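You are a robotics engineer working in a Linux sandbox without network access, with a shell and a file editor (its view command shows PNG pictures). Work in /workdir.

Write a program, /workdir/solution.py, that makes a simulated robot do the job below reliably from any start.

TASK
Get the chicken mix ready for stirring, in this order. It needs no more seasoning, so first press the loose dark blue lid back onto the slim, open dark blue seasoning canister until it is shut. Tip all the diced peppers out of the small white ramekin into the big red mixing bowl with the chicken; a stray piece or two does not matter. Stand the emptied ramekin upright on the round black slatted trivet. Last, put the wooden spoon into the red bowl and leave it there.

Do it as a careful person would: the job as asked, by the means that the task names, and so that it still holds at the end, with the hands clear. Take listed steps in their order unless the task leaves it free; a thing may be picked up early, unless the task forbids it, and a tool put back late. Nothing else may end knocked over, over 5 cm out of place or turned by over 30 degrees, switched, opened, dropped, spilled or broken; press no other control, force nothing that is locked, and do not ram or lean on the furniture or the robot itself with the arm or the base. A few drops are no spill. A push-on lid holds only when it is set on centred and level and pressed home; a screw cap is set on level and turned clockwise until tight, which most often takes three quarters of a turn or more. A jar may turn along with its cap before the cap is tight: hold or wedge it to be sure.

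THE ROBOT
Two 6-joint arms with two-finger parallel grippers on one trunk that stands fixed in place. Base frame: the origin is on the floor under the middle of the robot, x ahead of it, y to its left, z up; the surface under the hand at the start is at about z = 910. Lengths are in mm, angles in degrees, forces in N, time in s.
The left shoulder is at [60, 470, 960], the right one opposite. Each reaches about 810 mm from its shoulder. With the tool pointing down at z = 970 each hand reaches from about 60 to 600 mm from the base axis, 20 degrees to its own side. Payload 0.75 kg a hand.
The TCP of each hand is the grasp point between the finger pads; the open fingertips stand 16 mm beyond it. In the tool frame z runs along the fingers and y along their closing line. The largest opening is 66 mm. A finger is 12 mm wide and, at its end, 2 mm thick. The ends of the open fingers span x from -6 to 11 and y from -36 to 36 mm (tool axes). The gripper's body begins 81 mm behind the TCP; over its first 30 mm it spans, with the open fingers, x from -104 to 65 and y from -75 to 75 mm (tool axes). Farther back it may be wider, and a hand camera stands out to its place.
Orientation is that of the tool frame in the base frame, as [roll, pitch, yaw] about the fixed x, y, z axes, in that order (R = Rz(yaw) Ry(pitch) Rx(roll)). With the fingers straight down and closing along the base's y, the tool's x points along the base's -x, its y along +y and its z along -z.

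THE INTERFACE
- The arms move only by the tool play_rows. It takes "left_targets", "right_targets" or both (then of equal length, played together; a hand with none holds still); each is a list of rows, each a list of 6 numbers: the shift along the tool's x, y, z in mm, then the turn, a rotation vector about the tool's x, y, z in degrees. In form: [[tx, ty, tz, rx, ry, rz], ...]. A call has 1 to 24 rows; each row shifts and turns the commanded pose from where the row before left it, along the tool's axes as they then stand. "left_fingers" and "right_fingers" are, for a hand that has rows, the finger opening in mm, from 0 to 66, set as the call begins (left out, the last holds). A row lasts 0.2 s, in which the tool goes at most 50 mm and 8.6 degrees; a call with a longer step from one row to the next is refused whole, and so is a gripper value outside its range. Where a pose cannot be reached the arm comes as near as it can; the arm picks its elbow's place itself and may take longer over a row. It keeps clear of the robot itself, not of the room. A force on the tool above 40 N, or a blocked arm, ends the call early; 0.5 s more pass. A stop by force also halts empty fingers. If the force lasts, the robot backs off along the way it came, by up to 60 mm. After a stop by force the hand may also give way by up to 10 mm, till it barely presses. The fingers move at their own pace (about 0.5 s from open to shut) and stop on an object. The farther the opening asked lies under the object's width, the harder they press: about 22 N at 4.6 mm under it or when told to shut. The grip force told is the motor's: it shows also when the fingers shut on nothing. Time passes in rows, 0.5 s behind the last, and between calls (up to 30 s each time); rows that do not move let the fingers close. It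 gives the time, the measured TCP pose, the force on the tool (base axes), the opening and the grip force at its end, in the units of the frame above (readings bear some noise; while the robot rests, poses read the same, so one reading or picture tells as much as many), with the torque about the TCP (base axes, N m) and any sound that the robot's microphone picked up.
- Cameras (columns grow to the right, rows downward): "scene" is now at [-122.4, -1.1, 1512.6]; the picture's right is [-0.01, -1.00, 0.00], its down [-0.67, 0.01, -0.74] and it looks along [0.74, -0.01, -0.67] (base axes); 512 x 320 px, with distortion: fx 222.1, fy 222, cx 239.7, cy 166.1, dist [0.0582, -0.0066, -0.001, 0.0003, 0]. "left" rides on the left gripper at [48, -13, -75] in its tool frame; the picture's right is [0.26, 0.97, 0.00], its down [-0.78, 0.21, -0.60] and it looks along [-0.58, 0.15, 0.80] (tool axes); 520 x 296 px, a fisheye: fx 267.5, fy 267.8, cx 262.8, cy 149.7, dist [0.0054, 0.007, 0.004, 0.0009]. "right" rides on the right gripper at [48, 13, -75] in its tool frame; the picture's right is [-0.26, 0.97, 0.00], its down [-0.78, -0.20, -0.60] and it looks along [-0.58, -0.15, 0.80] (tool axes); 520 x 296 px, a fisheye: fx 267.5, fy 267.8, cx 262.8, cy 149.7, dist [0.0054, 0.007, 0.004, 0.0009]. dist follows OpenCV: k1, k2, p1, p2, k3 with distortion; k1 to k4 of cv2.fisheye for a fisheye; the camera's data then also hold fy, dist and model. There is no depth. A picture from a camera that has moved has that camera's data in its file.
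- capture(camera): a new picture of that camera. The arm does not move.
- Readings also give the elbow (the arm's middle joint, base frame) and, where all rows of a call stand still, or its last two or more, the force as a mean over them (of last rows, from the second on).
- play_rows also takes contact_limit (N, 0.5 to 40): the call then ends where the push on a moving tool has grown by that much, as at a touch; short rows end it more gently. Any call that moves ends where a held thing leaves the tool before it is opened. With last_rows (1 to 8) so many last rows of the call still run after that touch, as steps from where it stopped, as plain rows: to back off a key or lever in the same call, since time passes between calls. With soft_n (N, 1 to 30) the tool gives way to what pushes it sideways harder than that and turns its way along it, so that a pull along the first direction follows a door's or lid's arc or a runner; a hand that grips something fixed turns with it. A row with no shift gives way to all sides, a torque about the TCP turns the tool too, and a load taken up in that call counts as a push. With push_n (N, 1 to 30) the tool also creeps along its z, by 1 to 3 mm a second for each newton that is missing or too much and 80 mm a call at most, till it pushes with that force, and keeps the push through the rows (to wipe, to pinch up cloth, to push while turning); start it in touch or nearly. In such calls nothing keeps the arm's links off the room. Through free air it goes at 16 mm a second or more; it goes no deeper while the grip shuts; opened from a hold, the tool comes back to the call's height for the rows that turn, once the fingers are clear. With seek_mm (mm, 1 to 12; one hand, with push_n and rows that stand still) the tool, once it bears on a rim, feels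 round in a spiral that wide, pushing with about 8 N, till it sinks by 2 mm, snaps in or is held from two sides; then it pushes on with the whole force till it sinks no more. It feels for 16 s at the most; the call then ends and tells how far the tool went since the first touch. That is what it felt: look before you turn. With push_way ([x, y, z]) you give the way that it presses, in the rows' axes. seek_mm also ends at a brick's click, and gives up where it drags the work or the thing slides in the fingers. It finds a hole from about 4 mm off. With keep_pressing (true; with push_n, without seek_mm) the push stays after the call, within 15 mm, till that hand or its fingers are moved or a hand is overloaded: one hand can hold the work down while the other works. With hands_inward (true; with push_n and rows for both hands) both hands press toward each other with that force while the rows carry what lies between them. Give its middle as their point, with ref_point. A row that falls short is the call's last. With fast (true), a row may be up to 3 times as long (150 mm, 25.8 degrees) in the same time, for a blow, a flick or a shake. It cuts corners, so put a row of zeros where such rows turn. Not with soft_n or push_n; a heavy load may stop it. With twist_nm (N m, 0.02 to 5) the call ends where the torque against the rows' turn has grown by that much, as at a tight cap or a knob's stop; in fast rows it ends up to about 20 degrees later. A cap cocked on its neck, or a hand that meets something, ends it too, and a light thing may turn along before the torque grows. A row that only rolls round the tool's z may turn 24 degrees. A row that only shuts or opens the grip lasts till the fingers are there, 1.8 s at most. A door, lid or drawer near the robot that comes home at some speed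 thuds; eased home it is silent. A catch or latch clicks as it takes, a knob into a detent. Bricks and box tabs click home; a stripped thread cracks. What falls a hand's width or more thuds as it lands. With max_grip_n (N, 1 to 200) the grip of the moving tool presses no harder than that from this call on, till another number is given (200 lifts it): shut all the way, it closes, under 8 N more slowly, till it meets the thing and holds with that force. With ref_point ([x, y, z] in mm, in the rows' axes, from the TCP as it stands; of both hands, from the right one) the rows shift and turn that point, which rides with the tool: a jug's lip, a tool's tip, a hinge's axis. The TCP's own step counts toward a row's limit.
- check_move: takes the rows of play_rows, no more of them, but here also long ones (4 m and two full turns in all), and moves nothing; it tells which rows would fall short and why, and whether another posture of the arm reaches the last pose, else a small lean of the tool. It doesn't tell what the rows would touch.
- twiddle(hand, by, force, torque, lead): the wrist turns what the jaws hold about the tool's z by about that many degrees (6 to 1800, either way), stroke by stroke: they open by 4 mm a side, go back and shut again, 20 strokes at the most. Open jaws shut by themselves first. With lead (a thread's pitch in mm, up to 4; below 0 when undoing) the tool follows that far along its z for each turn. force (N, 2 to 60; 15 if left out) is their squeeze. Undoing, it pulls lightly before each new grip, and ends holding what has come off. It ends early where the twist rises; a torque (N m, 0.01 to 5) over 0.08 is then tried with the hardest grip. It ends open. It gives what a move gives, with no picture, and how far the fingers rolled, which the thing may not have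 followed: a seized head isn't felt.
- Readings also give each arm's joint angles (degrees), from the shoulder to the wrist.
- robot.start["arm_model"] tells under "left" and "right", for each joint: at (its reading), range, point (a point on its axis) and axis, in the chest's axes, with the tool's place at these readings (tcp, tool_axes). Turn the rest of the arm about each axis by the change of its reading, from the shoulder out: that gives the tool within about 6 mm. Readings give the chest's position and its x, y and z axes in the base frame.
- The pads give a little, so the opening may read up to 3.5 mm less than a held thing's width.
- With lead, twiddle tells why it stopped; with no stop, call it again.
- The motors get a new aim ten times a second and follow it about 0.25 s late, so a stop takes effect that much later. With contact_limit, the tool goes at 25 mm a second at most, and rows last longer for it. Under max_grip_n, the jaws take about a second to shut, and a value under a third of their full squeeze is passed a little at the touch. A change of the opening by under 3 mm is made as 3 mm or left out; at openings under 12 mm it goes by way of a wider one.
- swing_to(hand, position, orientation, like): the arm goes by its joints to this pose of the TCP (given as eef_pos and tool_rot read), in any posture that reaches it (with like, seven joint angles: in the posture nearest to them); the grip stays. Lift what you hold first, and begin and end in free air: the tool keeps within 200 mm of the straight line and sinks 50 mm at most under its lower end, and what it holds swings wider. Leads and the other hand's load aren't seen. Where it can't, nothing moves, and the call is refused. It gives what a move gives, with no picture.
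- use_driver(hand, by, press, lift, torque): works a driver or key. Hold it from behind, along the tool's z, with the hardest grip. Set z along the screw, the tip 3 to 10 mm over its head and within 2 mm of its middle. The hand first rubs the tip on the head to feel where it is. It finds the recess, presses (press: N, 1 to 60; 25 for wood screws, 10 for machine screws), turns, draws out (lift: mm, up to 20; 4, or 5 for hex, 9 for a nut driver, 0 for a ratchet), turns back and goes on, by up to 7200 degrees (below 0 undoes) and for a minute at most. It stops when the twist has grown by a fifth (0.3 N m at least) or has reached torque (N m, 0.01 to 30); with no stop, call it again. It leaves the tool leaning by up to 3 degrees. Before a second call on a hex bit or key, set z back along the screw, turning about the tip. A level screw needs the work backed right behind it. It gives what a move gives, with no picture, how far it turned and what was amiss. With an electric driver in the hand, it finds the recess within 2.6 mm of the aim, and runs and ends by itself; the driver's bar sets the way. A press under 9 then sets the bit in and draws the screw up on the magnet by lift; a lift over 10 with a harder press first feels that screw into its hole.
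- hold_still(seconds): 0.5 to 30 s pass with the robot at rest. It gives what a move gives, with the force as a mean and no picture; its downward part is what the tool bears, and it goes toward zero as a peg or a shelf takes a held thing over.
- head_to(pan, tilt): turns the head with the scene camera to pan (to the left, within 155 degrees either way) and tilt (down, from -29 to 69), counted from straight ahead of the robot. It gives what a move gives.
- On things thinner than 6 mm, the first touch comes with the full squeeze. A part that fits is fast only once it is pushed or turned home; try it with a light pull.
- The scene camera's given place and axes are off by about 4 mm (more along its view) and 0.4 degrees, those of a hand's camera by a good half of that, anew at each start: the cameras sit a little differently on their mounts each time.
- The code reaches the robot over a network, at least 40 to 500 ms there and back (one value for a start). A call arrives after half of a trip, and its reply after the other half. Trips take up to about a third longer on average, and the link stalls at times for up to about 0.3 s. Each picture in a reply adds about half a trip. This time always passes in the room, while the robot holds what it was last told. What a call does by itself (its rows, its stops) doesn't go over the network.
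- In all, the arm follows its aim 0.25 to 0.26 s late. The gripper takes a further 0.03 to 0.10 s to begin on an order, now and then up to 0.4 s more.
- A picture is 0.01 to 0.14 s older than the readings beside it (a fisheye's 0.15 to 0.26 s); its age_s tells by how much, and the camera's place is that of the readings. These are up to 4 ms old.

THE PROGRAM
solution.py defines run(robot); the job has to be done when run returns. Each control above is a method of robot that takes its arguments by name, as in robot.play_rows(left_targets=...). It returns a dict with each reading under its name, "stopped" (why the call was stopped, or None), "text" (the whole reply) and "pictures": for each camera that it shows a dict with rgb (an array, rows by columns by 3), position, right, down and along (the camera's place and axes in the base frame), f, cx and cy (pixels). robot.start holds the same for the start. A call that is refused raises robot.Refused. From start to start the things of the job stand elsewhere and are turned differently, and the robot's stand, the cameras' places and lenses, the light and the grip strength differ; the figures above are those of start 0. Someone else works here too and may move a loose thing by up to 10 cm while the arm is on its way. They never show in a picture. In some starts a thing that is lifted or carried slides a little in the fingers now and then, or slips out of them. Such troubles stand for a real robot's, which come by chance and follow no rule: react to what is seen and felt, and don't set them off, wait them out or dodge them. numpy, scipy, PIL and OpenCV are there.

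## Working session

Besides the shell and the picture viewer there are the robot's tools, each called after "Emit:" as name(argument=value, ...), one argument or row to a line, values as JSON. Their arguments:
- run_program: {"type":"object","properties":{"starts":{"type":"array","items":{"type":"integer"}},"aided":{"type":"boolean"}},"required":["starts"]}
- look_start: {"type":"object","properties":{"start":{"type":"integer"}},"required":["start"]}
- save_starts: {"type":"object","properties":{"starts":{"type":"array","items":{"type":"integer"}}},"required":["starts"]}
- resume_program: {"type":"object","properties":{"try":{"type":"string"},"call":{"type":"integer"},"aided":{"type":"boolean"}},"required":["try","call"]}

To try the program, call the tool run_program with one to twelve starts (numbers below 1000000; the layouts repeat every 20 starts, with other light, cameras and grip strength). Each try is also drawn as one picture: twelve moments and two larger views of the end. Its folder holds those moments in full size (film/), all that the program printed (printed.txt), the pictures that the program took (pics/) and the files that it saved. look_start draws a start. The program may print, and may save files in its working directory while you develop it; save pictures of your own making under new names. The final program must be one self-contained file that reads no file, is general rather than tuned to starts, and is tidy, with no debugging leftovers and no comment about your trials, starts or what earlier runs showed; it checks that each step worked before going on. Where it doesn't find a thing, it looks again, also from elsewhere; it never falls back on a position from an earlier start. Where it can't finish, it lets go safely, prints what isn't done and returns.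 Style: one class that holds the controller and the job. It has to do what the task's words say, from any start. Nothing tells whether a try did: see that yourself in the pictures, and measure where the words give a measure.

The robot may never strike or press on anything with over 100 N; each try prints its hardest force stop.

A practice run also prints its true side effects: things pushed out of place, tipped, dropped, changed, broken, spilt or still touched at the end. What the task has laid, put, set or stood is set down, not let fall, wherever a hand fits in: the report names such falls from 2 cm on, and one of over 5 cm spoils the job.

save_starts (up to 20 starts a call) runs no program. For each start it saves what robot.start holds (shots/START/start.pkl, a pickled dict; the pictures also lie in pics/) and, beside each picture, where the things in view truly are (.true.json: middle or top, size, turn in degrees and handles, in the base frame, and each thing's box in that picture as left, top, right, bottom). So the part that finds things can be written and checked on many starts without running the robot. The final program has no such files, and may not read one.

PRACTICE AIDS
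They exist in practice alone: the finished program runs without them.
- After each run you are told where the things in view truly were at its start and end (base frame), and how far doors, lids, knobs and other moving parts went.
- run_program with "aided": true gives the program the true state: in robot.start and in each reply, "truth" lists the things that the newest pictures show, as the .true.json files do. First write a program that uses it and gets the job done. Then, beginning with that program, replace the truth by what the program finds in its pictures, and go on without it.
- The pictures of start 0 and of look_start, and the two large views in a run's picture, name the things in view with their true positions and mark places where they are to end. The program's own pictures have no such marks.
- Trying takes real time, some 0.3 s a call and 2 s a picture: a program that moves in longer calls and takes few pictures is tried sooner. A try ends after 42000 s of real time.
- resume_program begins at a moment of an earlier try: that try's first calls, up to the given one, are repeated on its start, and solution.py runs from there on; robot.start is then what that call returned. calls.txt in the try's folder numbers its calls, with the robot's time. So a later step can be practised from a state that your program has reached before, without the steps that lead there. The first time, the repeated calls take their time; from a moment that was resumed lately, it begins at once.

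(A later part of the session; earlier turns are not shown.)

Emit:
run_program(
  starts=[1000,1001,1002,1003,1004],
)

```text
start 1000: the program ran to its end; ended at 84 s after 76 calls; force stops 0; side effects: seasoning can tipped; seasoning can was pushed out of place; picture: runs/073_start1000/film.png
truly, at the start (base frame, mm): seasoning canister middle [400.0, -280.0, 965.0], turned -90.0 degrees; ramekin middle [360.0, 190.0, 939.0], turned -90.0 degrees; mixing bowl middle [400.0, -50.0, 966.0], turned -90.0 degrees; trivet middle [340.0, 360.0, 919.0], turned -90.0 degrees; wooden spoon middle [537.0, -345.0, 922.0], turned -89.0 degrees; canister lid middle [340.0, -380.0, 914.0], turned -90.0 degrees; spoon rest middle [537.0, -335.0, 917.0], turned -89.0 degrees; top worktop unit drawer middle [458.0, 370.0, 780.0], slid to 0.0 (shut 0.0, open 475.0)
truly, at the end (base frame, mm): seasoning canister middle [348.0, -458.0, 943.0], turned 123.0 degrees; ramekin middle [360.0, 190.0, 939.0], turned -90.0 degrees; mixing bowl middle [400.0, -50.0, 966.0], turned -90.0 degrees; trivet middle [340.0, 360.0, 919.0], turned -90.0 degrees; wooden spoon middle [537.0, -345.0, 922.0], turned -89.0 degrees; canister lid middle [322.0, -270.0, 914.0], turned -17.0 degrees; spoon rest middle [537.0, -335.0, 917.0], turned -89.0 degrees; top worktop unit drawer middle [458.0, 370.0, 780.0], slid to 0.0 (shut 0.0, open 475.0)
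truly, parts that move: top worktop unit drawer slides from 0 (shut) to 475 (open) mm: 0 at the start, 0 to 0 on the way, 0 at the end; right pan cupboard door turns from 0 (shut) to 108 (open) degrees: 0 at the start, 0 to 0 on the way, 0 at the end; left pan cupboard door turns from 0 (shut) to 108 (open) degrees: 0 at the start, 0 to 0 on the way, 0 at the end
could not shut the canister: the lid is not on the canister
could not shut the canister: the left hand has no way to get there
could not shut the canister: the left hand has no way to get there
could not shut the canister: the left hand has no way to get there
could not shut the canister: the left hand has no way to get there
could not shut the canister: the left hand has no way to get there
not done: shut the canister; tip the peppers into the bowl; stand the ramekin on the trivet; put the spoon into the bowl

start 1001: the program ran to its end; ended at 372 s after 248 calls; force stops 0; side effects: none; picture: runs/073_start1001/film.png
truly, at the start (base frame, mm): seasoning canister middle [400.0, -280.0, 965.0], turned -90.0 degrees; ramekin middle [360.0, 190.0, 939.0], turned -90.0 degrees; mixing bowl middle [400.0, -50.0, 966.0], turned -90.0 degrees; trivet middle [340.0, 360.0, 919.0], turned -90.0 degrees; wooden spoon middle [537.0, -345.0, 922.0], turned -89.0 degrees; canister lid middle [340.0, -380.0, 914.0], turned -90.0 degrees; spoon rest middle [537.0, -335.0, 917.0], turned -89.0 degrees; top worktop unit drawer middle [458.0, 370.0, 780.0], slid to 0.0 (shut 0.0, open 475.0); chip bowl middle [580.0, -750.0, 953.0], turned -90.0 degrees
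truly, at the end (base frame, mm): seasoning canister middle [400.0, -280.0, 965.0], turned -89.0 degrees; ramekin middle [339.0, 363.0, 957.0], turned -131.0 degrees; mixing bowl middle [400.0, -50.0, 966.0], turned -90.0 degrees; trivet middle [340.0, 360.0, 919.0], turned -90.0 degrees; wooden spoon middle [392.0, 36.0, 1013.0], turned -90.0 degrees; canister lid middle [400.0, -280.0, 1018.0], turned -92.0 degrees; spoon rest middle [537.0, -335.0, 917.0], turned -89.0 degrees; top worktop unit drawer middle [458.0, 370.0, 780.0], slid to 0.0 (shut 0.0, open 475.0)
truly, parts that move: top worktop unit drawer slides from 0 (shut) to 475 (open) mm: 0 at the start, 0 to 0 on the way, 0 at the end; right pan cupboard door turns from 0 (shut) to 108 (open) degrees: 0 at the start, 0 to 0 on the way, 0 at the end; left pan cupboard door turns from 0 (shut) to 108 (open) degrees: 0 at the start, 0 to 0 on the way, 0 at the end; second worktop unit drawer slides from 0 (shut) to 475 (open) mm: 0 at the start, 0 to 0 on the way, 0 at the end
could not stand the ramekin on the trivet: the ramekin can't be made out
could not stand the ramekin on the trivet: the ramekin is not on the trivet
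done

start 1002: the program ran to its end; ended at 275 s after 173 calls; force stops 0; side effects: none; picture: runs/073_start1002/film.png
truly, at the start (base frame, mm): seasoning canister middle [400.0, -180.0, 965.0], turned -90.0 degrees; ramekin middle [360.0, 290.0, 939.0], turned -90.0 degrees; mixing bowl middle [400.0, 50.0, 966.0], turned -90.0 degrees; trivet middle [340.0, 460.0, 919.0], turned -90.0 degrees; wooden spoon middle [537.0, -245.0, 922.0], turned -89.0 degrees; canister lid middle [340.0, -280.0, 914.0], turned -90.0 degrees; chip bowl middle [580.0, -650.0, 953.0], turned -90.0 degrees; top worktop unit drawer middle [458.0, 470.0, 780.0], slid to 0.0 (shut 0.0, open 475.0); spoon rest middle [537.0, -235.0, 917.0], turned -89.0 degrees
truly, at the end (base frame, mm): seasoning canister middle [400.0, -180.0, 965.0], turned -90.0 degrees; ramekin middle [343.0, 461.0, 957.0], turned -69.0 degrees; mixing bowl middle [400.0, 50.0, 966.0], turned -90.0 degrees; trivet middle [340.0, 460.0, 919.0], turned -90.0 degrees; wooden spoon middle [437.0, 120.0, 1013.0], turned -121.0 degrees; canister lid middle [400.0, -180.0, 1018.0], turned -82.0 degrees; chip bowl middle [580.0, -650.0, 953.0], turned -90.0 degrees; top worktop unit drawer middle [458.0, 470.0, 780.0], slid to 0.0 (shut 0.0, open 475.0); spoon rest middle [539.0, -234.0, 917.0], turned -89.0 degrees
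truly, parts that move: top worktop unit drawer slides from 0 (shut) to 475 (open) mm: 0 at the start, 0 to 0 on the way, 0 at the end; right pan cupboard door turns from 0 (shut) to 108 (open) degrees: 0 at the start, 0 to 0 on the way, 0 at the end; second worktop unit drawer slides from 0 (shut) to 475 (open) mm: 0 at the start, 0 to 0 on the way, 0 at the end
done

start 1003: the program ran to its end; ended at 368 s after 239 calls; force stops 0; side effects: none; picture: runs/073_start1003/film.png
truly, at the start (base frame, mm): seasoning canister middle [400.0, -280.0, 965.0], turned -90.0 degrees; ramekin middle [360.0, 190.0, 939.0], turned -90.0 degrees; mixing bowl middle [400.0, -50.0, 966.0], turned -90.0 degrees; trivet middle [340.0, 360.0, 919.0], turned -90.0 degrees; wooden spoon middle [537.0, -345.0, 922.0], turned -89.0 degrees; canister lid middle [340.0, -380.0, 914.0], turned -90.0 degrees; spoon rest middle [537.0, -335.0, 917.0], turned -89.0 degrees; top worktop unit drawer middle [458.0, 370.0, 780.0], slid to 0.0 (shut 0.0, open 475.0)
truly, at the end (base frame, mm): seasoning canister middle [400.0, -281.0, 965.0], turned -89.0 degrees; ramekin middle [345.0, 366.0, 957.0], turned -81.0 degrees; mixing bowl middle [400.0, -50.0, 966.0], turned -90.0 degrees; trivet middle [340.0, 360.0, 919.0], turned -90.0 degrees; wooden spoon middle [444.0, 18.0, 1011.0], turned -121.0 degrees; canister lid middle [400.0, -281.0, 1018.0], turned -77.0 degrees; spoon rest middle [536.0, -335.0, 917.0], turned -89.0 degrees; top worktop unit drawer middle [458.0, 370.0, 780.0], slid to 0.0 (shut 0.0, open 475.0); chip bowl middle [580.0, -750.0, 953.0], turned -90.0 degrees
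truly, parts that move: top worktop unit drawer slides from 0 (shut) to 475 (open) mm: 0 at the start, 0 to 0 on the way, 0 at the end; right pan cupboard door turns from 0 (shut) to 108 (open) degrees: 0 at the start, 0 to 0 on the way, 0 at the end; left pan cupboard door turns from 0 (shut) to 108 (open) degrees: 0 at the start, 0 to 0 on the way, 0 at the end; second worktop unit drawer slides from 0 (shut) to 475 (open) mm: 0 at the start, 0 to 0 on the way, 0 at the end
done

start 1004: the program ran to its end; ended at 278 s after 200 calls; force stops 0; side effects: none; picture: runs/073_start1004/film.png
truly, at the start (base frame, mm): seasoning canister middle [400.0, -280.0, 965.0], turned -90.0 degrees; ramekin middle [360.0, 190.0, 939.0], turned -90.0 degrees; mixing bowl middle [400.0, -50.0, 966.0], turned -90.0 degrees; trivet middle [340.0, 360.0, 919.0], turned -90.0 degrees; wooden spoon middle [537.0, -345.0, 922.0], turned -89.0 degrees; canister lid middle [340.0, -380.0, 914.0], turned -90.0 degrees; spoon rest middle [537.0, -335.0, 917.0], turned -89.0 degrees; top worktop unit drawer middle [458.0, 370.0, 780.0], slid to 0.0 (shut 0.0, open 475.0)
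truly, at the end (base frame, mm): seasoning canister middle [404.0, -282.0, 965.0], turned -88.0 degrees; ramekin middle [344.0, 354.0, 957.0], turned -96.0 degrees; mixing bowl middle [400.0, -50.0, 966.0], turned -90.0 degrees; trivet middle [340.0, 360.0, 919.0], turned -90.0 degrees; wooden spoon middle [396.0, 14.0, 1004.0], turned -92.0 degrees; canister lid middle [404.0, -282.0, 1018.0], turned -82.0 degrees; spoon rest middle [537.0, -335.0, 917.0], turned -89.0 degrees; top worktop unit drawer middle [458.0, 370.0, 780.0], slid to 0.0 (shut 0.0, open 475.0)
truly, parts that move: top worktop unit drawer slides from 0 (shut) to 475 (open) mm: 0 at the start, 0 to 0 on the way, 0 at the end; right pan cupboard door turns from 0 (shut) to 108 (open) degrees: 0 at the start, 0 to 0 on the way, 0 at the end; left pan cupboard door turns from 0 (shut) to 108 (open) degrees: 0 at the start, 0 to 0 on the way, 0 at the end; second worktop unit drawer slides from 0 (shut) to 475 (open) mm: 0 at the start, 0 to 0 on the way, 0 at the end
done
```

```bash
cd /workdir; ls runs | tail -20; ls runs/073_start1000; cat runs/073_start1000/printed.txt; wc -l solution.py dev/p*.py
```

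```text
064_start79
065_start63
065_start64
065_start66
065_start69
066_start66
066_start67
066_start68
066_start70
066_start95
067_start71
067_start95
071_start20
072_start72
072_start82
073_start1000
073_start1001
073_start1002
073_start1003
073_start1004
calls.txt
film
film.png
pics
printed.txt
solution.py
could not shut the canister: the lid is not on the canister
could not shut the canister: the left hand has no way to get there
could not shut the canister: the left hand has no way to get there
could not shut the canister: the left hand has no way to get there
could not shut the canister: the left hand has no way to get there
could not shut the canister: the left hand has no way to get there
not done: shut the canister; tip the peppers into the bowl; stand the ramekin on the trivet; put the spoon into the bowl
  1256 solution.py
   113 dev/p0_head.py
   266 dev/p1_arm.py
   215 dev/p2_see.py
   660 dev/p3_job.py
     2 dev/p9_run.py
    11 dev/plot.py
  2523 total
```

View /workdir/runs/073_start1000/film.png

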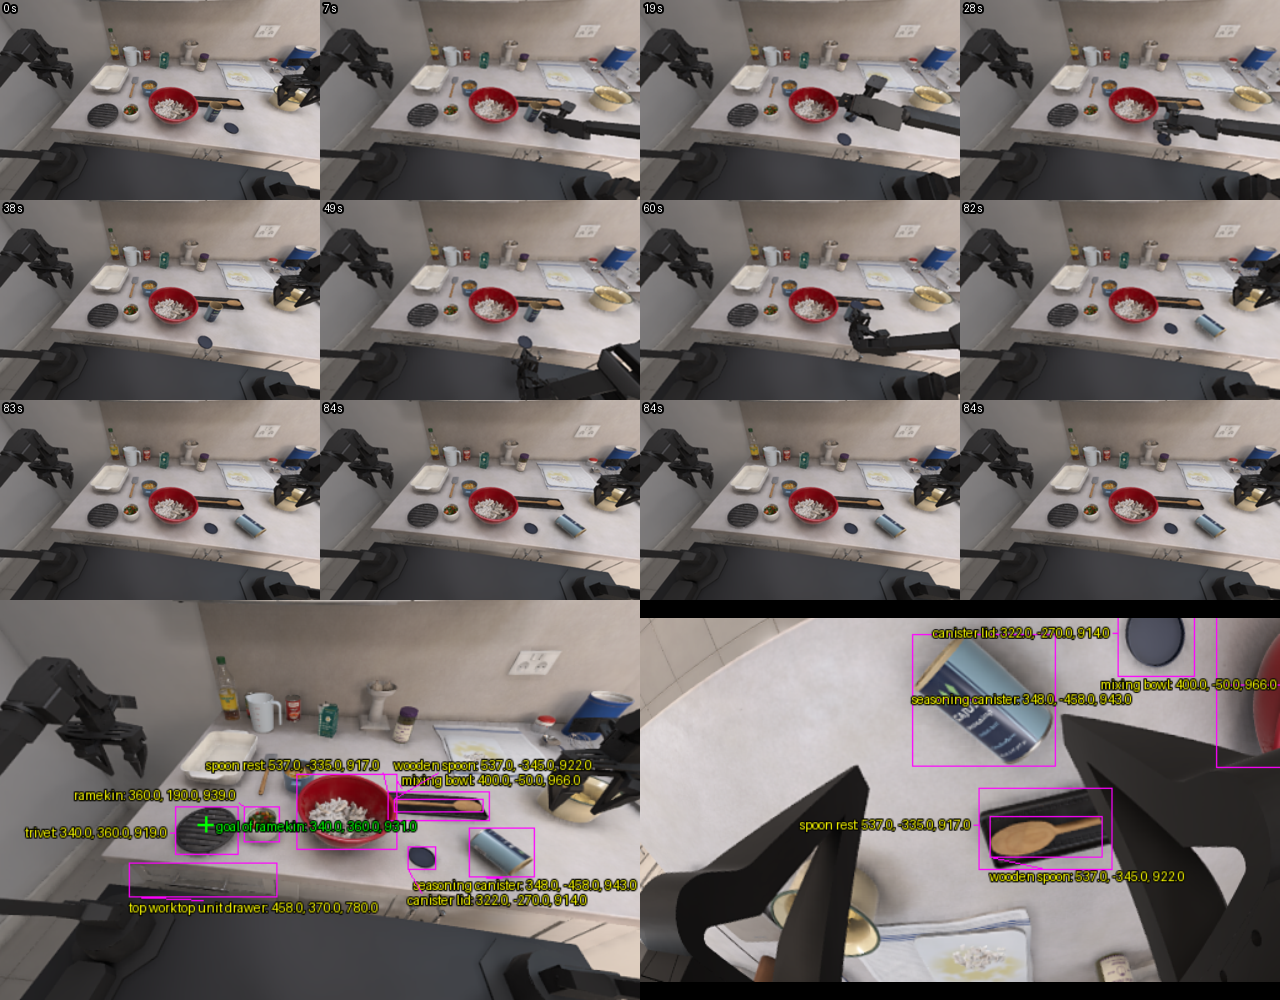

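```bash
cd /workdir; cut -c1-260 runs/073_start1000/calls.txt | sed -n 40,80p; ls runs/073_start1000/pics | grep png
```

```text
40 48.0 s play_rows
41 48.8 s play_rows
42 48.9 s capture
43 50.3 s play_rows
44 51.9 s play_rows
45 54.1 s play_rows
46 54.1 s capture
47 56.8 s play_rows
48 56.8 s capture
49 58.0 s play_rows
50 58.0 s capture
51 59.9 s play_rows
52 60.7 s play_rows
53 61.5 s play_rows
54 67.6 s play_rows
55 69.4 s play_rows
56 70.6 s play_rows
57 74.8 s swing_to
58 75.6 s play_rows
59 75.7 s capture
60 77.3 s play_rows
61 77.4 s capture
62 78.4 s play_rows
63 78.5 s capture
64 79.8 s play_rows
65 81.7 s swing_to
66 82.5 s play_rows
67 82.6 s capture
68 82.7 s capture
69 83.1 s capture
70 83.3 s capture
71 83.4 s capture
72 83.6 s capture
73 83.7 s capture
74 83.9 s capture
75 84.0 s capture
76 84.2 s capture
000_left.png
000_right.png
000_scene.png
001_scene.png
002_scene.png
005_right.png
021_scene.png
022_scene.png
025_right.png
037_scene.png
038_scene.png
042_right.png
045_right.png
050_right.png
055_right.png
057_right.png
059_right.png
071_right.png
073_right.png
075_right.png
080_scene.png
081_scene.png
082_scene.png
083_scene.png
084_scene.png
085_scene.png
086_scene.png
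087_scene.png
088_scene.png
089_scene.png
```

```bash
cd /workdir; cat dev/p3_job.py | sed -n 1,420p
```

```text
    # ---------------------------------------------------------------- finding things

    def views(self):
        """Pictures of the worktop for as long as they are wanted: from the head, then with it turned, then from the free hands."""
        yield self.look("scene")
        free = [hand for hand, arm in self.arm.items() if not arm.load]
        for hand in free:
            self.park(hand)
        for pan, tilt in ((0, 50), (-30, 45), (30, 45)):
            self.call("head_to", pan=pan, tilt=tilt)
            view = self.look("scene")
            self.call("head_to", pan=0, tilt=42)
            yield view
        for hand, ahead in product(free, (400.0, 520.0, 280.0)):
            pose = np.array([ahead, 0.5 * self.arm[hand].shoulder[1], CLEAR_HEIGHT]), leaning(0.0, 36.0, 180.0)
            self.travel(hand, *pose, self.choose(hand, [(0, None, [pose])])[1], fingers=66)
            view = self.look(hand)
            self.park(hand)
            yield view

    def survey(self, *names):
        """Finds things on the worktop, about their last places first."""
        missing = list(names)
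        for view in self.views():
            for name in tuple(missing):
                found = name in self.at and self.spot(view, name, self.at[name] * (1, 1, 0) + WORKTOP * Z, 150)
                found = found or self.spot(view, name, MIDDLE, 700)
                if found and (found.score > 0.8 or not view.on_hand):  # from close by, the real thing is unmistakable
                    self.surveyed[name] = found.pos = found.pos * (1, 1, 0) + WORKTOP * Z
                    self.note(name, found)
                    missing.remove(name)
            if not missing:
                return
        raise RuntimeError("can't see the " + " or the ".join(missing))

    def has_moved(self, name):
        """Whether the head's camera, looking past the arm, shows a big thing away from its last place."""
        found = self.spot(self.look("scene"), name, self.at[name], 130)
        if found and np.linalg.norm(found.pos - self.at[name]) > 22:
            self.note(name, found)
            return True
        return False

    def note(self, name, found):
        self.at[name], self.axes[name] = found.pos, found.rot

    def best_fit(self, view, name, starts, spread):
        """The fit of a thing's outline that matches best, from these poses."""
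        best = None
        for start, reaches in product(starts, ((10, 5, 3, 2), (20, 12, 6, 3, 2))):
            found = self.fit(view, lambda eye: self.outline(name, eye), *start, spread, reaches)
            best = found if not best or found.match > best.match else best
            if best.match > 0.9:
                break
        return best

    def sight(self, hand, name, search=0.0, view=None):
        """Measures a thing with a hand's camera, searching that far about its last place; gives how far it was off.

        The things stand level on the worktop, so what the picture says to the contrary goes to correct the arm."""
        view = view or self.look(hand)
        rim = (10.0 if name == "spoon" else SIZE[name][1]) * Z
        starts = [(self.at[name] + rim, self.axes["spoon"] if name == "spoon" else np.eye(3))]
        seen = search and self.spot(view, name, self.at[name], search)
        if seen:
            starts += [(view.pos + far * (seen.pos + rim - view.pos), seen.rot) for far in (1.0, 1.15, 0.87)]
        elif search and name == "ramekin":  # when empty, it has no colour to be spotted by
            starts += [(starts[0][0] + (x, y, 0), np.eye(3)) for x, y in product((0, 22, -22, 44, -44), repeat=2)]
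        shift, tilt = (10.0, 3.0) if search else (2.5, 1.0)
        found = self.best_fit(view, name, starts, [shift, shift, shift, tilt, tilt, 5.0 if name == "spoon" else 0.01])
        if found.match < (0.6 if search else 0.35):
            raise RuntimeError("the %s can't be made out" % name)
        pos, rot = self.pose(hand)
        point, axes = rot.T @ (found.pos - pos), rot.T @ found.rot
        if search and name != "spoon" and name in self.surveyed:
            place = self.surveyed[name] + rim
            moved = np.linalg.norm((found.pos - place)[:2]) > 35  # then only its height and tilt tell about the arm
            if not moved or found.match > 0.85:
                self.calibrate(hand, point, axes[:, 2], place, [1000.0 if moved else 12.0] * 2 + [2.5, 1.0, 1.0])
            pos, rot = self.pose(hand)
            view.pos, view.rot = self.camera_pose(hand)
        found.pos, found.rot = pos + rot @ point - rim, rot @ axes
        off = np.linalg.norm(found.pos - self.at[name])
        self.note(name, found)
        return off

    def find(self, hand, name):
        """Sights a thing on arriving over it, looking again from higher up and either side if need be; gives how far it was off."""
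        pos, rot = self.pose(hand)
        for aside in (0, 45, -45):
            if aside:
                self.move(hand, self.above(hand, pos + aside * rot[:, 1], rot, pos[2] + 40))
            with suppress(RuntimeError):
                off = self.sight(hand, name, 130)
                if off < 45:
                    return off
                break
        raise RuntimeError("the %s is not where it was" % name)

    # ---------------------------------------------------------------- holding things

    def hand_for(self, name):
        return "left" if self.at[name][1] > 0 else "right"

    def take_up(self, hand, name, opening, play, rim, axes=np.eye(3)):
        """Notes how a thing sits in the hand that has just shut on it, how it may swing there about x and y, and the opening that frees it."""
        pos, rot = self.pose(hand)
        self.surveyed.pop(name, None)
        self.arm[hand].load = SimpleNamespace(name=name, opening=opening, play=play, taken_at=self.joints(hand),
                                              pos=rot.T @ (rim - pos), rot=rot.T @ axes)
        if not self.holds(hand):
            raise RuntimeError("the fingers have missed the %s" % name)

    def holds(self, hand):
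        """Whether the fingers still have the thing; a grip that has gone slack is shut again first."""
        if self.now[hand + "_finger_force"] < 3.0:
            self.grip(hand, 0)
        return self.now[hand + "_width"] > 1.0 and self.now[hand + "_finger_force"] > 3.0

    def check_load(self, hand, spread=3.0):
        """Looks how the held thing sits in the fingers now."""
        load = self.arm[hand].load
        if not self.holds(hand):
            raise RuntimeError("the %s has slipped out" % load.name)
        view = self.look(hand)
        pos, rot = self.pose(hand)
        swings = sorted({(x * load.play[0], y * load.play[1], 0) for x, y in product(range(-2, 3), repeat=2)}, key=np.linalg.norm)
        starts = [(pos + rot @ (TIP + turn(swing) @ (load.pos - TIP)), rot @ turn(swing) @ load.rot) for swing in swings]
        found = self.best_fit(view, load.name, starts, [spread] * 5 + [spread if load.name == "spoon" else 0.01])
        if found.match > 0.5:
            load.pos, load.rot = rot.T @ (found.pos - pos), rot.T @ found.rot
        elif load.name == "lid":
            raise RuntimeError("the lid hangs askew in the fingers")
        return view

    def let_go(self, hand):
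        """Opens the fingers and draws them away from the thing."""
        load, self.arm[hand].load = self.arm[hand].load, None
        self.grip(hand, load.opening)
        if self.now[hand + "_finger_force"] > 2.0:
            # The gripper leaves out very small changes, so the opening is asked for again from farther in.
            self.grip(hand, self.now[hand + "_width"] - 3.5)
            self.grip(hand, load.opening)
        pos, rot = self.pose(hand)
        away = -unit(rot[:, 2] * (1, 1, 0)) if load.name == "lid" else Z
        self.move(hand, (pos + 38 * away, rot), step=7)

    def put_back(self, hand):
        """Sets what the hand still holds down where it came from; what has slipped out is expected beneath the hand."""
        load = self.arm[hand].load
        if self.holds(hand):
            pos, rot, _ = self.forward(hand, load.taken_at)
            if np.linalg.norm((self.pose(hand)[0] - pos)[:2]) > 15:
                self.rise(hand, 1090.0, step=15)
                here, turned = self.pose(hand)
                if np.linalg.norm(turn_between(turned, rot)) > 60:  # a hand that has rolled over must go back the way it came
                    self.move(hand, (here, self.forward(hand, (self.joints(hand) + load.taken_at) / 2)[1]), (here, rot))
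                self.move(hand, self.above(hand, pos, rot, 1090.0), step=20)
            self.move(hand, (pos + 12 * Z, rot), step=15)
            self.move(hand, (pos + Z, rot), step=3)
        pos, rot = self.pose(hand)
        self.at[load.name] = (pos + rot @ load.pos) * (1, 1, 0) + WORKTOP * Z
        self.let_go(hand)

    # ---------------------------------------------------------------- the lid
    # The lid is wider than the jaws open, so it is slid part way over the worktop's edge and taken by its faces.

    @staticmethod
    def raking(centre, heading, lean, ahead, up):
        """The pose that has the fingertips so far beyond and above a point, to pull it against the heading."""
        rot = leaning(heading, lean)
        return centre + ahead * flat(heading) + up * Z - rot @ HEEL, rot

    @staticmethod
    def edgewise(hand, tips, heading, pitch):
        """The pose with the fingers nearly level, one above the other, and the camera on the upper side."""
        rot = leaning(heading, 90.0 - pitch, 90.0 if hand == "right" else -90.0)
        return tips - rot @ TIP, rot

    def put_lid_on(self):
        for _ in range(8):
            self.clear_hands()
            self.survey("canister", "bowl")
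            hand, inside = self.hand_for("canister"), self.lid_inside()
            inward = abs(self.arm[hand].shoulder[1] - self.at["lid"][1])
            if inside < 22 and 210 < inward < 400:
                self.take_lid(hand)
                return self.set_lid(hand)
            self.pull_lid(hand, (17 if inside < 60 and 210 < inward < 400 else 38) - inside)
        raise RuntimeError("the lid won't come to the worktop's edge")

    def lid_inside(self):
        """Finds the loose lid, and tells how far its middle lies behind the worktop's front edge, the last steep rise in brightness."""
        for view in self.views():
            self.hide(view, self.at["canister"] + np.vstack([rings(0, 33), rings(110, 33)]))
            seen = self.spot(view, "lid", MIDDLE, 700)
            top = seen and self.best_fit(view, "lid", [(seen.pos + 7 * Z, np.eye(3))], [3, 3] + [0.01] * 4)
            if top and top.match > 0.75:
                break
        else:
            raise RuntimeError("can't see the lid")
        lid = self.at["lid"] = self.surveyed["lid"] = top.pos - 7 * Z
        steps, sides = np.arange(170.0 - lid[0], 25.0), np.r_[-120:-44:5, 45:121:5]
        light = -self.sample(self.shade(view, "darkness"), self.project(view, lid + steps[:, None, None] * X + sides[:, None] * Y))
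        rise = gaussian_filter1d(np.median(np.log(light + 0.02), axis=1), 2.0, order=1)
        steep = np.flatnonzero(rise > 0.02)
        if not len(steep):
            raise RuntimeError("can't see the worktop's edge")
        steep = steep[steep > steep[-1] - 12]
        inside = -steps[steep[rise[steep].argmax()]]
        self.edge = lid[0] - inside
        return inside

    def lid_room(self, a, b):
        """The least gap between the lid and the canister or the bowl's foot, on the way from a to b."""
        way = np.linspace(a, b, 15)
        return min(np.hypot(*(way - self.at[name]).T[:2]).min() - apart for name, apart in (("canister", 67), ("bowl", 110)))

    def lid_shifts(self, hand, forward):
        """The free ways for the lid, with their costs: to the edge where the hand can get at it, or round what is in the way."""
        lid, shoulder = self.at["lid"], self.arm[hand].shoulder[1]
        places = [(20 * (inward < 235), np.array([lid[0] + forward, shoulder - np.sign(shoulder) * inward, lid[2]]))
                  for inward in (*range(240, 381, 35), np.clip(abs(shoulder - lid[1]), 220, 390))]
        goal = places[0][1]
        for place in lid + circle(80, 0, np.arange(90, 271, 30)):
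            if place[0] > goal[0]:
                places.append((120 + 0.1 * np.linalg.norm(goal - place) + 2 * max(40 - self.lid_room(place, goal), 0), place))
        return [(cost + 0.05 * np.linalg.norm(place - lid), place - lid) for cost, place in places
                if self.lid_room(lid, place) > min(self.lid_room(lid, lid) - 2, 12)]

    def pull_lid(self, hand, forward):
        """Pulls the lid on with the open fingers hooked behind it or, where there is no room for that, with the shut ones on it."""
        def options(hook, offsets):
            for (cost, shift), offset, lean in product(self.lid_shifts(hand, forward), offsets, range(0, 49, 12)):
                lid, heading = self.at["lid"], heading_of(-shift) + offset
                poses = [self.raking(lid + part * shift, heading, lean, 32 * hook, 0) for part in np.linspace(0, 1, 8)]
                cost += 0.3 * abs(offset) + 0.1 * lean + 70 * (1 - hook)
                yield cost, (hook, shift, heading, lean), [self.raking(lid, heading, lean, -10 - lean, 60), *poses]

        def at(part, ahead, up):
            return self.raking(self.at["lid"] + part * shift, heading, lean, ahead * hook, up)

        (hook, shift, heading, lean), q = self.choose(hand, [*options(1, range(-24, 25, 12)), *options(0, range(-120, 121, 30))])
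        self.travel(hand, *self.raking(self.at["lid"], heading, lean, -10 - lean, 60), q, fingers=44)
        if self.find(hand, "lid") < 22:
            self.move(hand, at(0, 38, 25), at(0, 38, 10), fingers=44 * hook)
            self.move(hand, at(0, 38, 0), step=4)
            for part in np.linspace(0, 1, 2 + int(np.linalg.norm(shift) / 45)):
                up = self.pose(hand)[0][2] - at(part, 29, 0)[0][2]
                self.move(hand, at(part, 29, max(up - (2 if hook else 5), -1)), step=4 + 0.04 * np.linalg.norm(shift))
            self.move(hand, at(1, 35, up + 3), at(1, 35, 28), step=10)
            self.at["lid"] = self.at["lid"] + shift

    def take_lid(self, hand):
        side = -np.sign(self.arm[hand].shoulder[1])

        def at(back, up, aside):
            return self.edgewise(hand, self.at["lid"] + turn(Z, -12 * side) @ (-back, aside * side, 3.5 + up), -12 * side, 14.0)

        _, q = self.choose(hand, [(0, None, [at(75, 35, 0), at(20, 0, 0)])])
        self.travel(hand, *at(75, 35, 0), q, fingers=66)
        view = self.look(hand)
        self.sight(hand, "lid", 80, view)
        upside_down = self.lid_shows_skirt(view)
        if self.at["lid"][0] > self.edge + 34:
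            raise RuntimeError("the lid has been moved")
        self.settle(hand, *at(56, 18, 8), 1.5, 1, fingers=36)
        self.sight(hand, "lid", 30)
        self.settle(hand, *at(44, 0, 7), 1.2, 2, fingers=24)
        self.sight(hand, "lid")
        self.settle(hand, *at(24, 0, 7), 1.0, 2, step=6)
        self.grip(hand, 0)
        pos, rot = self.pose(hand)
        tilt, tips = turn(rot[:, 0], 16.0 * side), pos + rot @ TIP
        centre = tilt @ ((self.at["lid"] - tips) * (1, 1, 0) + self.now[hand + "_width"] / 2 * Z)
        if upside_down:
            centre, tilt = centre - 7 * tilt[:, 2], tilt @ turn(X, 180)
        self.take_up(hand, "lid", 46, (8, 0), tips + centre, tilt)
        half, level = (turn(rot[:, 0], -degrees * side) @ rot for degrees in (8, 16))
        self.move(hand, (pos + 12 * Z, rot), (pos + 25 * (X + Z), half), (pos + 45 * (X + Z), level), step=10)
        self.check_load(hand)

    def lid_shows_skirt(self, view):
        """Whether the lid lies upside down: the inside of its far skirt then makes a band much darker than its middle."""
        top, axes = self.at["lid"] + 7 * Z, self.axes["lid"]
        far = heading_of((top - view.pos) @ axes) + np.arange(-50.0, 51.0, 4.0)
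        band, middle = (-np.median(self.sample(self.shade(view, "darkness"), self.project(view, top + points @ axes.T)))
                        for points in (circle(33, -2.5, far), circle(14, 0, far)))
        return band < 0.5 * middle

    def set_lid(self, hand):
        """Lays the lid on the canister's rim, short of the middle so that the lower finger stays outside the wall."""
        load, (pos, start) = self.arm[hand].load, self.pose(hand)
        upside_down = (start @ load.rot)[2, 2] < 0
        lookout = (70, 80, 16) if upside_down else (20, 65)  # rolled over, the camera rides low and needs more distance

        def at(back, up, aside=0.0):
            rot = self.edgewise(hand, 0.0, heading, 5.0)[1] @ turn(Z, 180.0 * upside_down)
            rot = turn(np.degrees(np.cross(rot @ load.rot[:, 2], Z))) @ rot
            short = 35.0 + back - flat(heading) @ rot @ (load.pos - TIP)
            return self.at["canister"] + (110 + up) * Z - short * flat(heading) + rot @ (aside * X - load.pos), rot

        def sight_canister(search):
            view = self.check_load(hand)
            pos, rot = self.pose(hand)
            self.hide(view, pos + (load.pos + np.vstack([rings(0, 35), rings(-7, 35)]) @ load.rot.T) @ rot.T)
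            return self.sight(hand, "canister", search, view)

        high, options = (pos + 10 * X) * (1, 1, 0) + (WORKTOP + 150) * Z, []
        for heading, roll in product(range(-40, 41, 10), (90, -90) if upside_down else (0,)):
            way = [(high, start), (high, start @ turn(Z, roll)), at(*lookout)]
            options.append((0.2 * abs(heading), (heading, way), [*way, at(0, 7), at(30, 7)]))
        (heading, way), _ = self.choose(hand, options, self.joints(hand))
        self.move(hand, *way)
        if sight_canister(130) > 12:
            self.move(hand, at(*lookout))
            sight_canister(40)
        self.settle(hand, *at(0, 32), 1.5, 1)
        if upside_down:
            self.check_load(hand)
        else:
            sight_canister(0)
        self.settle(hand, *at(2 * upside_down, 7), 1.0, 2, step=5)
        self.let_go(hand)

    def lid_is_on(self):
        """Whether the head's camera shows the canister with the lid on it rather than open."""
        self.clear_hands()
        if "canister" not in self.at:
            return False
        place = self.at["lidded canister"] = self.at["canister"] * (1, 1, 0) + WORKTOP * Z
        if self.spot(self.look("scene"), "canister", place, 130):
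            return False
        self.survey("lidded canister")
        self.at["canister"] = self.at["lidded canister"]
        return True

    def look_down_on_lid(self, hand):
        """Measures the lid on the canister from straight above; gives the shift that would centre it, if the rim shows beside it."""
        def over(heading):
            rot = leaning(heading, -22.0)
            return self.at["lid"] + 160 * Z - rot @ self.arm[hand].camera[0], rot

        self.at["lid"] = self.at["canister"] * (1, 1, 0) + (WORKTOP + 106.5) * Z
        bearing, around = self.bearing(hand, self.at["lid"]), np.arange(0, 360, 3.0)
        heading, q = self.choose(hand, [(0.1 * abs(turned - 225), bearing + turned, [over(bearing + turned)]) for turned in range(0, 360, 15)])
        self.travel(hand, *over(heading), q, fingers=66)
        for _ in range(3):
            view, last = self.look(hand), self.at["lid"]
            seen = self.spot(view, "lid", last, 130)
            if not seen:
                raise RuntimeError("the lid is not on the canister")
            ray = seen.pos + 7 * Z - view.pos
            self.at["lid"] = view.pos + ray * (last[2] + 7 - view.pos[2]) / ray[2] - 7 * Z
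            if np.linalg.norm(self.at["lid"] - last) < 25:
                break
            self.move(hand, over(heading))
        top = self.fit(view, lambda eye: [self.arc("coolness", 34.7, -2.0, around)], self.at["lid"] + 7 * Z, np.eye(3), [4, 4, 8, 2, 2, 0.01])
        if top.match < 0.3:
            raise RuntimeError("the lid is not on the canister")
        self.at["lid"], self.at["canister"] = top.pos - 7 * Z, top.pos - 113.5 * Z
        shifts = np.vstack([circle(radius, 0.0, around) for radius in np.arange(2, 23, 0.7)])
        rim, beyond = (self.sample(self.shade(view, "warmth"), self.project(view, top.pos + shifts[:, None] + circle(radius, -5.5, around)))
                       for radius in (31.8, 35.0))
        brass = ramp(rim - np.maximum(beyond, 0), 0.03, 0.18).sum(1)
        return shifts[brass > 0.9 * brass.max()].mean(0) if brass.max() > 7 else None

    def high_side(self, hand):
        """The heading of the side on which the lid rides high and bares the canister's brass rim, or None if none shows."""
        def beside(heading):
            rot = leaning(heading, 35.0)
            return self.at["lid"] + 22 * Z - 52 * flat(heading) - rot @ TIP, rot

        sides, bared = [], []
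        for wanted in (80, -50):
            heading, q = self.choose(hand, [(abs(heading - wanted), heading, [beside(heading)]) for heading in range(-90, 91, 10)])
            self.travel(hand, *beside(heading), q)
            view = self.look(hand)
            facing = heading_of(view.pos - self.at["lid"]) + np.arange(-50.0, 51.0, 5.0)
            pixels = self.project(view, self.at["lid"] + circle(32.6, 0, facing) + np.arange(-9, 11, 0.25)[:, None, None] * Z)
            seen = self.sample(view.free, pixels, "constant").min(0) > 0.9
            sides.extend(facing[seen])
            bared.extend(0.25 * (self.sample(self.shade(view, "wood"), pixels) > 0.5).sum(0)[seen])
        if np.sum(bared) < 6:
            return None
        headings = np.arange(0.0, 360.0, 5.0)
        expected = np.clip(0.5 + 6 * np.cos(np.radians(headings[:, None] - sides)), 0, 5)
        return headings[((np.minimum(bared, 5) - expected) ** 2).sum(1).argmin()]

    def nudge_lid(self, hand, shift):
        """Pushes the lid on by that shift with the edge of the shut fingers; much more would rock the canister and unseat the lid."""
        def at(ahead, up):
            corner, flare = (HEEL, 12.0) if roll else (TOE, 20.0)
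            rot, overhang = leaning(heading_of(shift), lean, roll), 11 * np.tan(np.radians(max(flare - lean, 0)))
            return self.at["lid"] + up * Z + (ahead - 34.3 - overhang) * unit(shift) - rot @ corner, rot

        stroke, options = np.linalg.norm(shift) + 2.0, []
        for lean, roll in product(range(-15, 36, 10), (0, 180)):
            options.append((0.4 * abs(lean - (15 if roll else 25)) + 10 * (not roll), (lean, roll), [at(10, 30), at(-10, -9), at(stroke, -6)]))
        (lean, roll), q = self.choose(hand, options)
        self.travel(hand, *at(10, 30), q, fingers=66)
        tilted = turn(np.cross(unit(shift), Z), min(3 + 0.6 * stroke, 10.5))
        top = self.best_fit(self.look(hand), "lid", [(self.at["lid"] + 7 * Z, tilted)], [5, 5, 3, 2, 2, 0.01])
        if top.match < 0.45:
            raise RuntimeError("the lid can't be made out")
        self.at["lid"] = top.pos - 9 * Z
        self.move(hand, at(-11, 28), fingers=0, rest=3)
        self.settle(hand, *at(-9, -8), 1.0, 2, step=8)
        self.settle(hand, *at(stroke, -6), 1.2, 1, step=2)
        self.move(hand, at(stroke - 14, -7), step=2)
        self.at["canister"] = self.at["lid"] + shift - 106.5 * Z

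    def press_lid(self, hand, most):
        """Presses on the lid's middle, ever harder up to that force, until it snaps home."""
        def at(up):
            rot = leaning(self.bearing(hand, self.at["lid"]), lean)
            return self.at["lid"] + (8 + up) * Z - rot @ HEEL, rot

        options = []
        for lean in (15, 25, 35):
```

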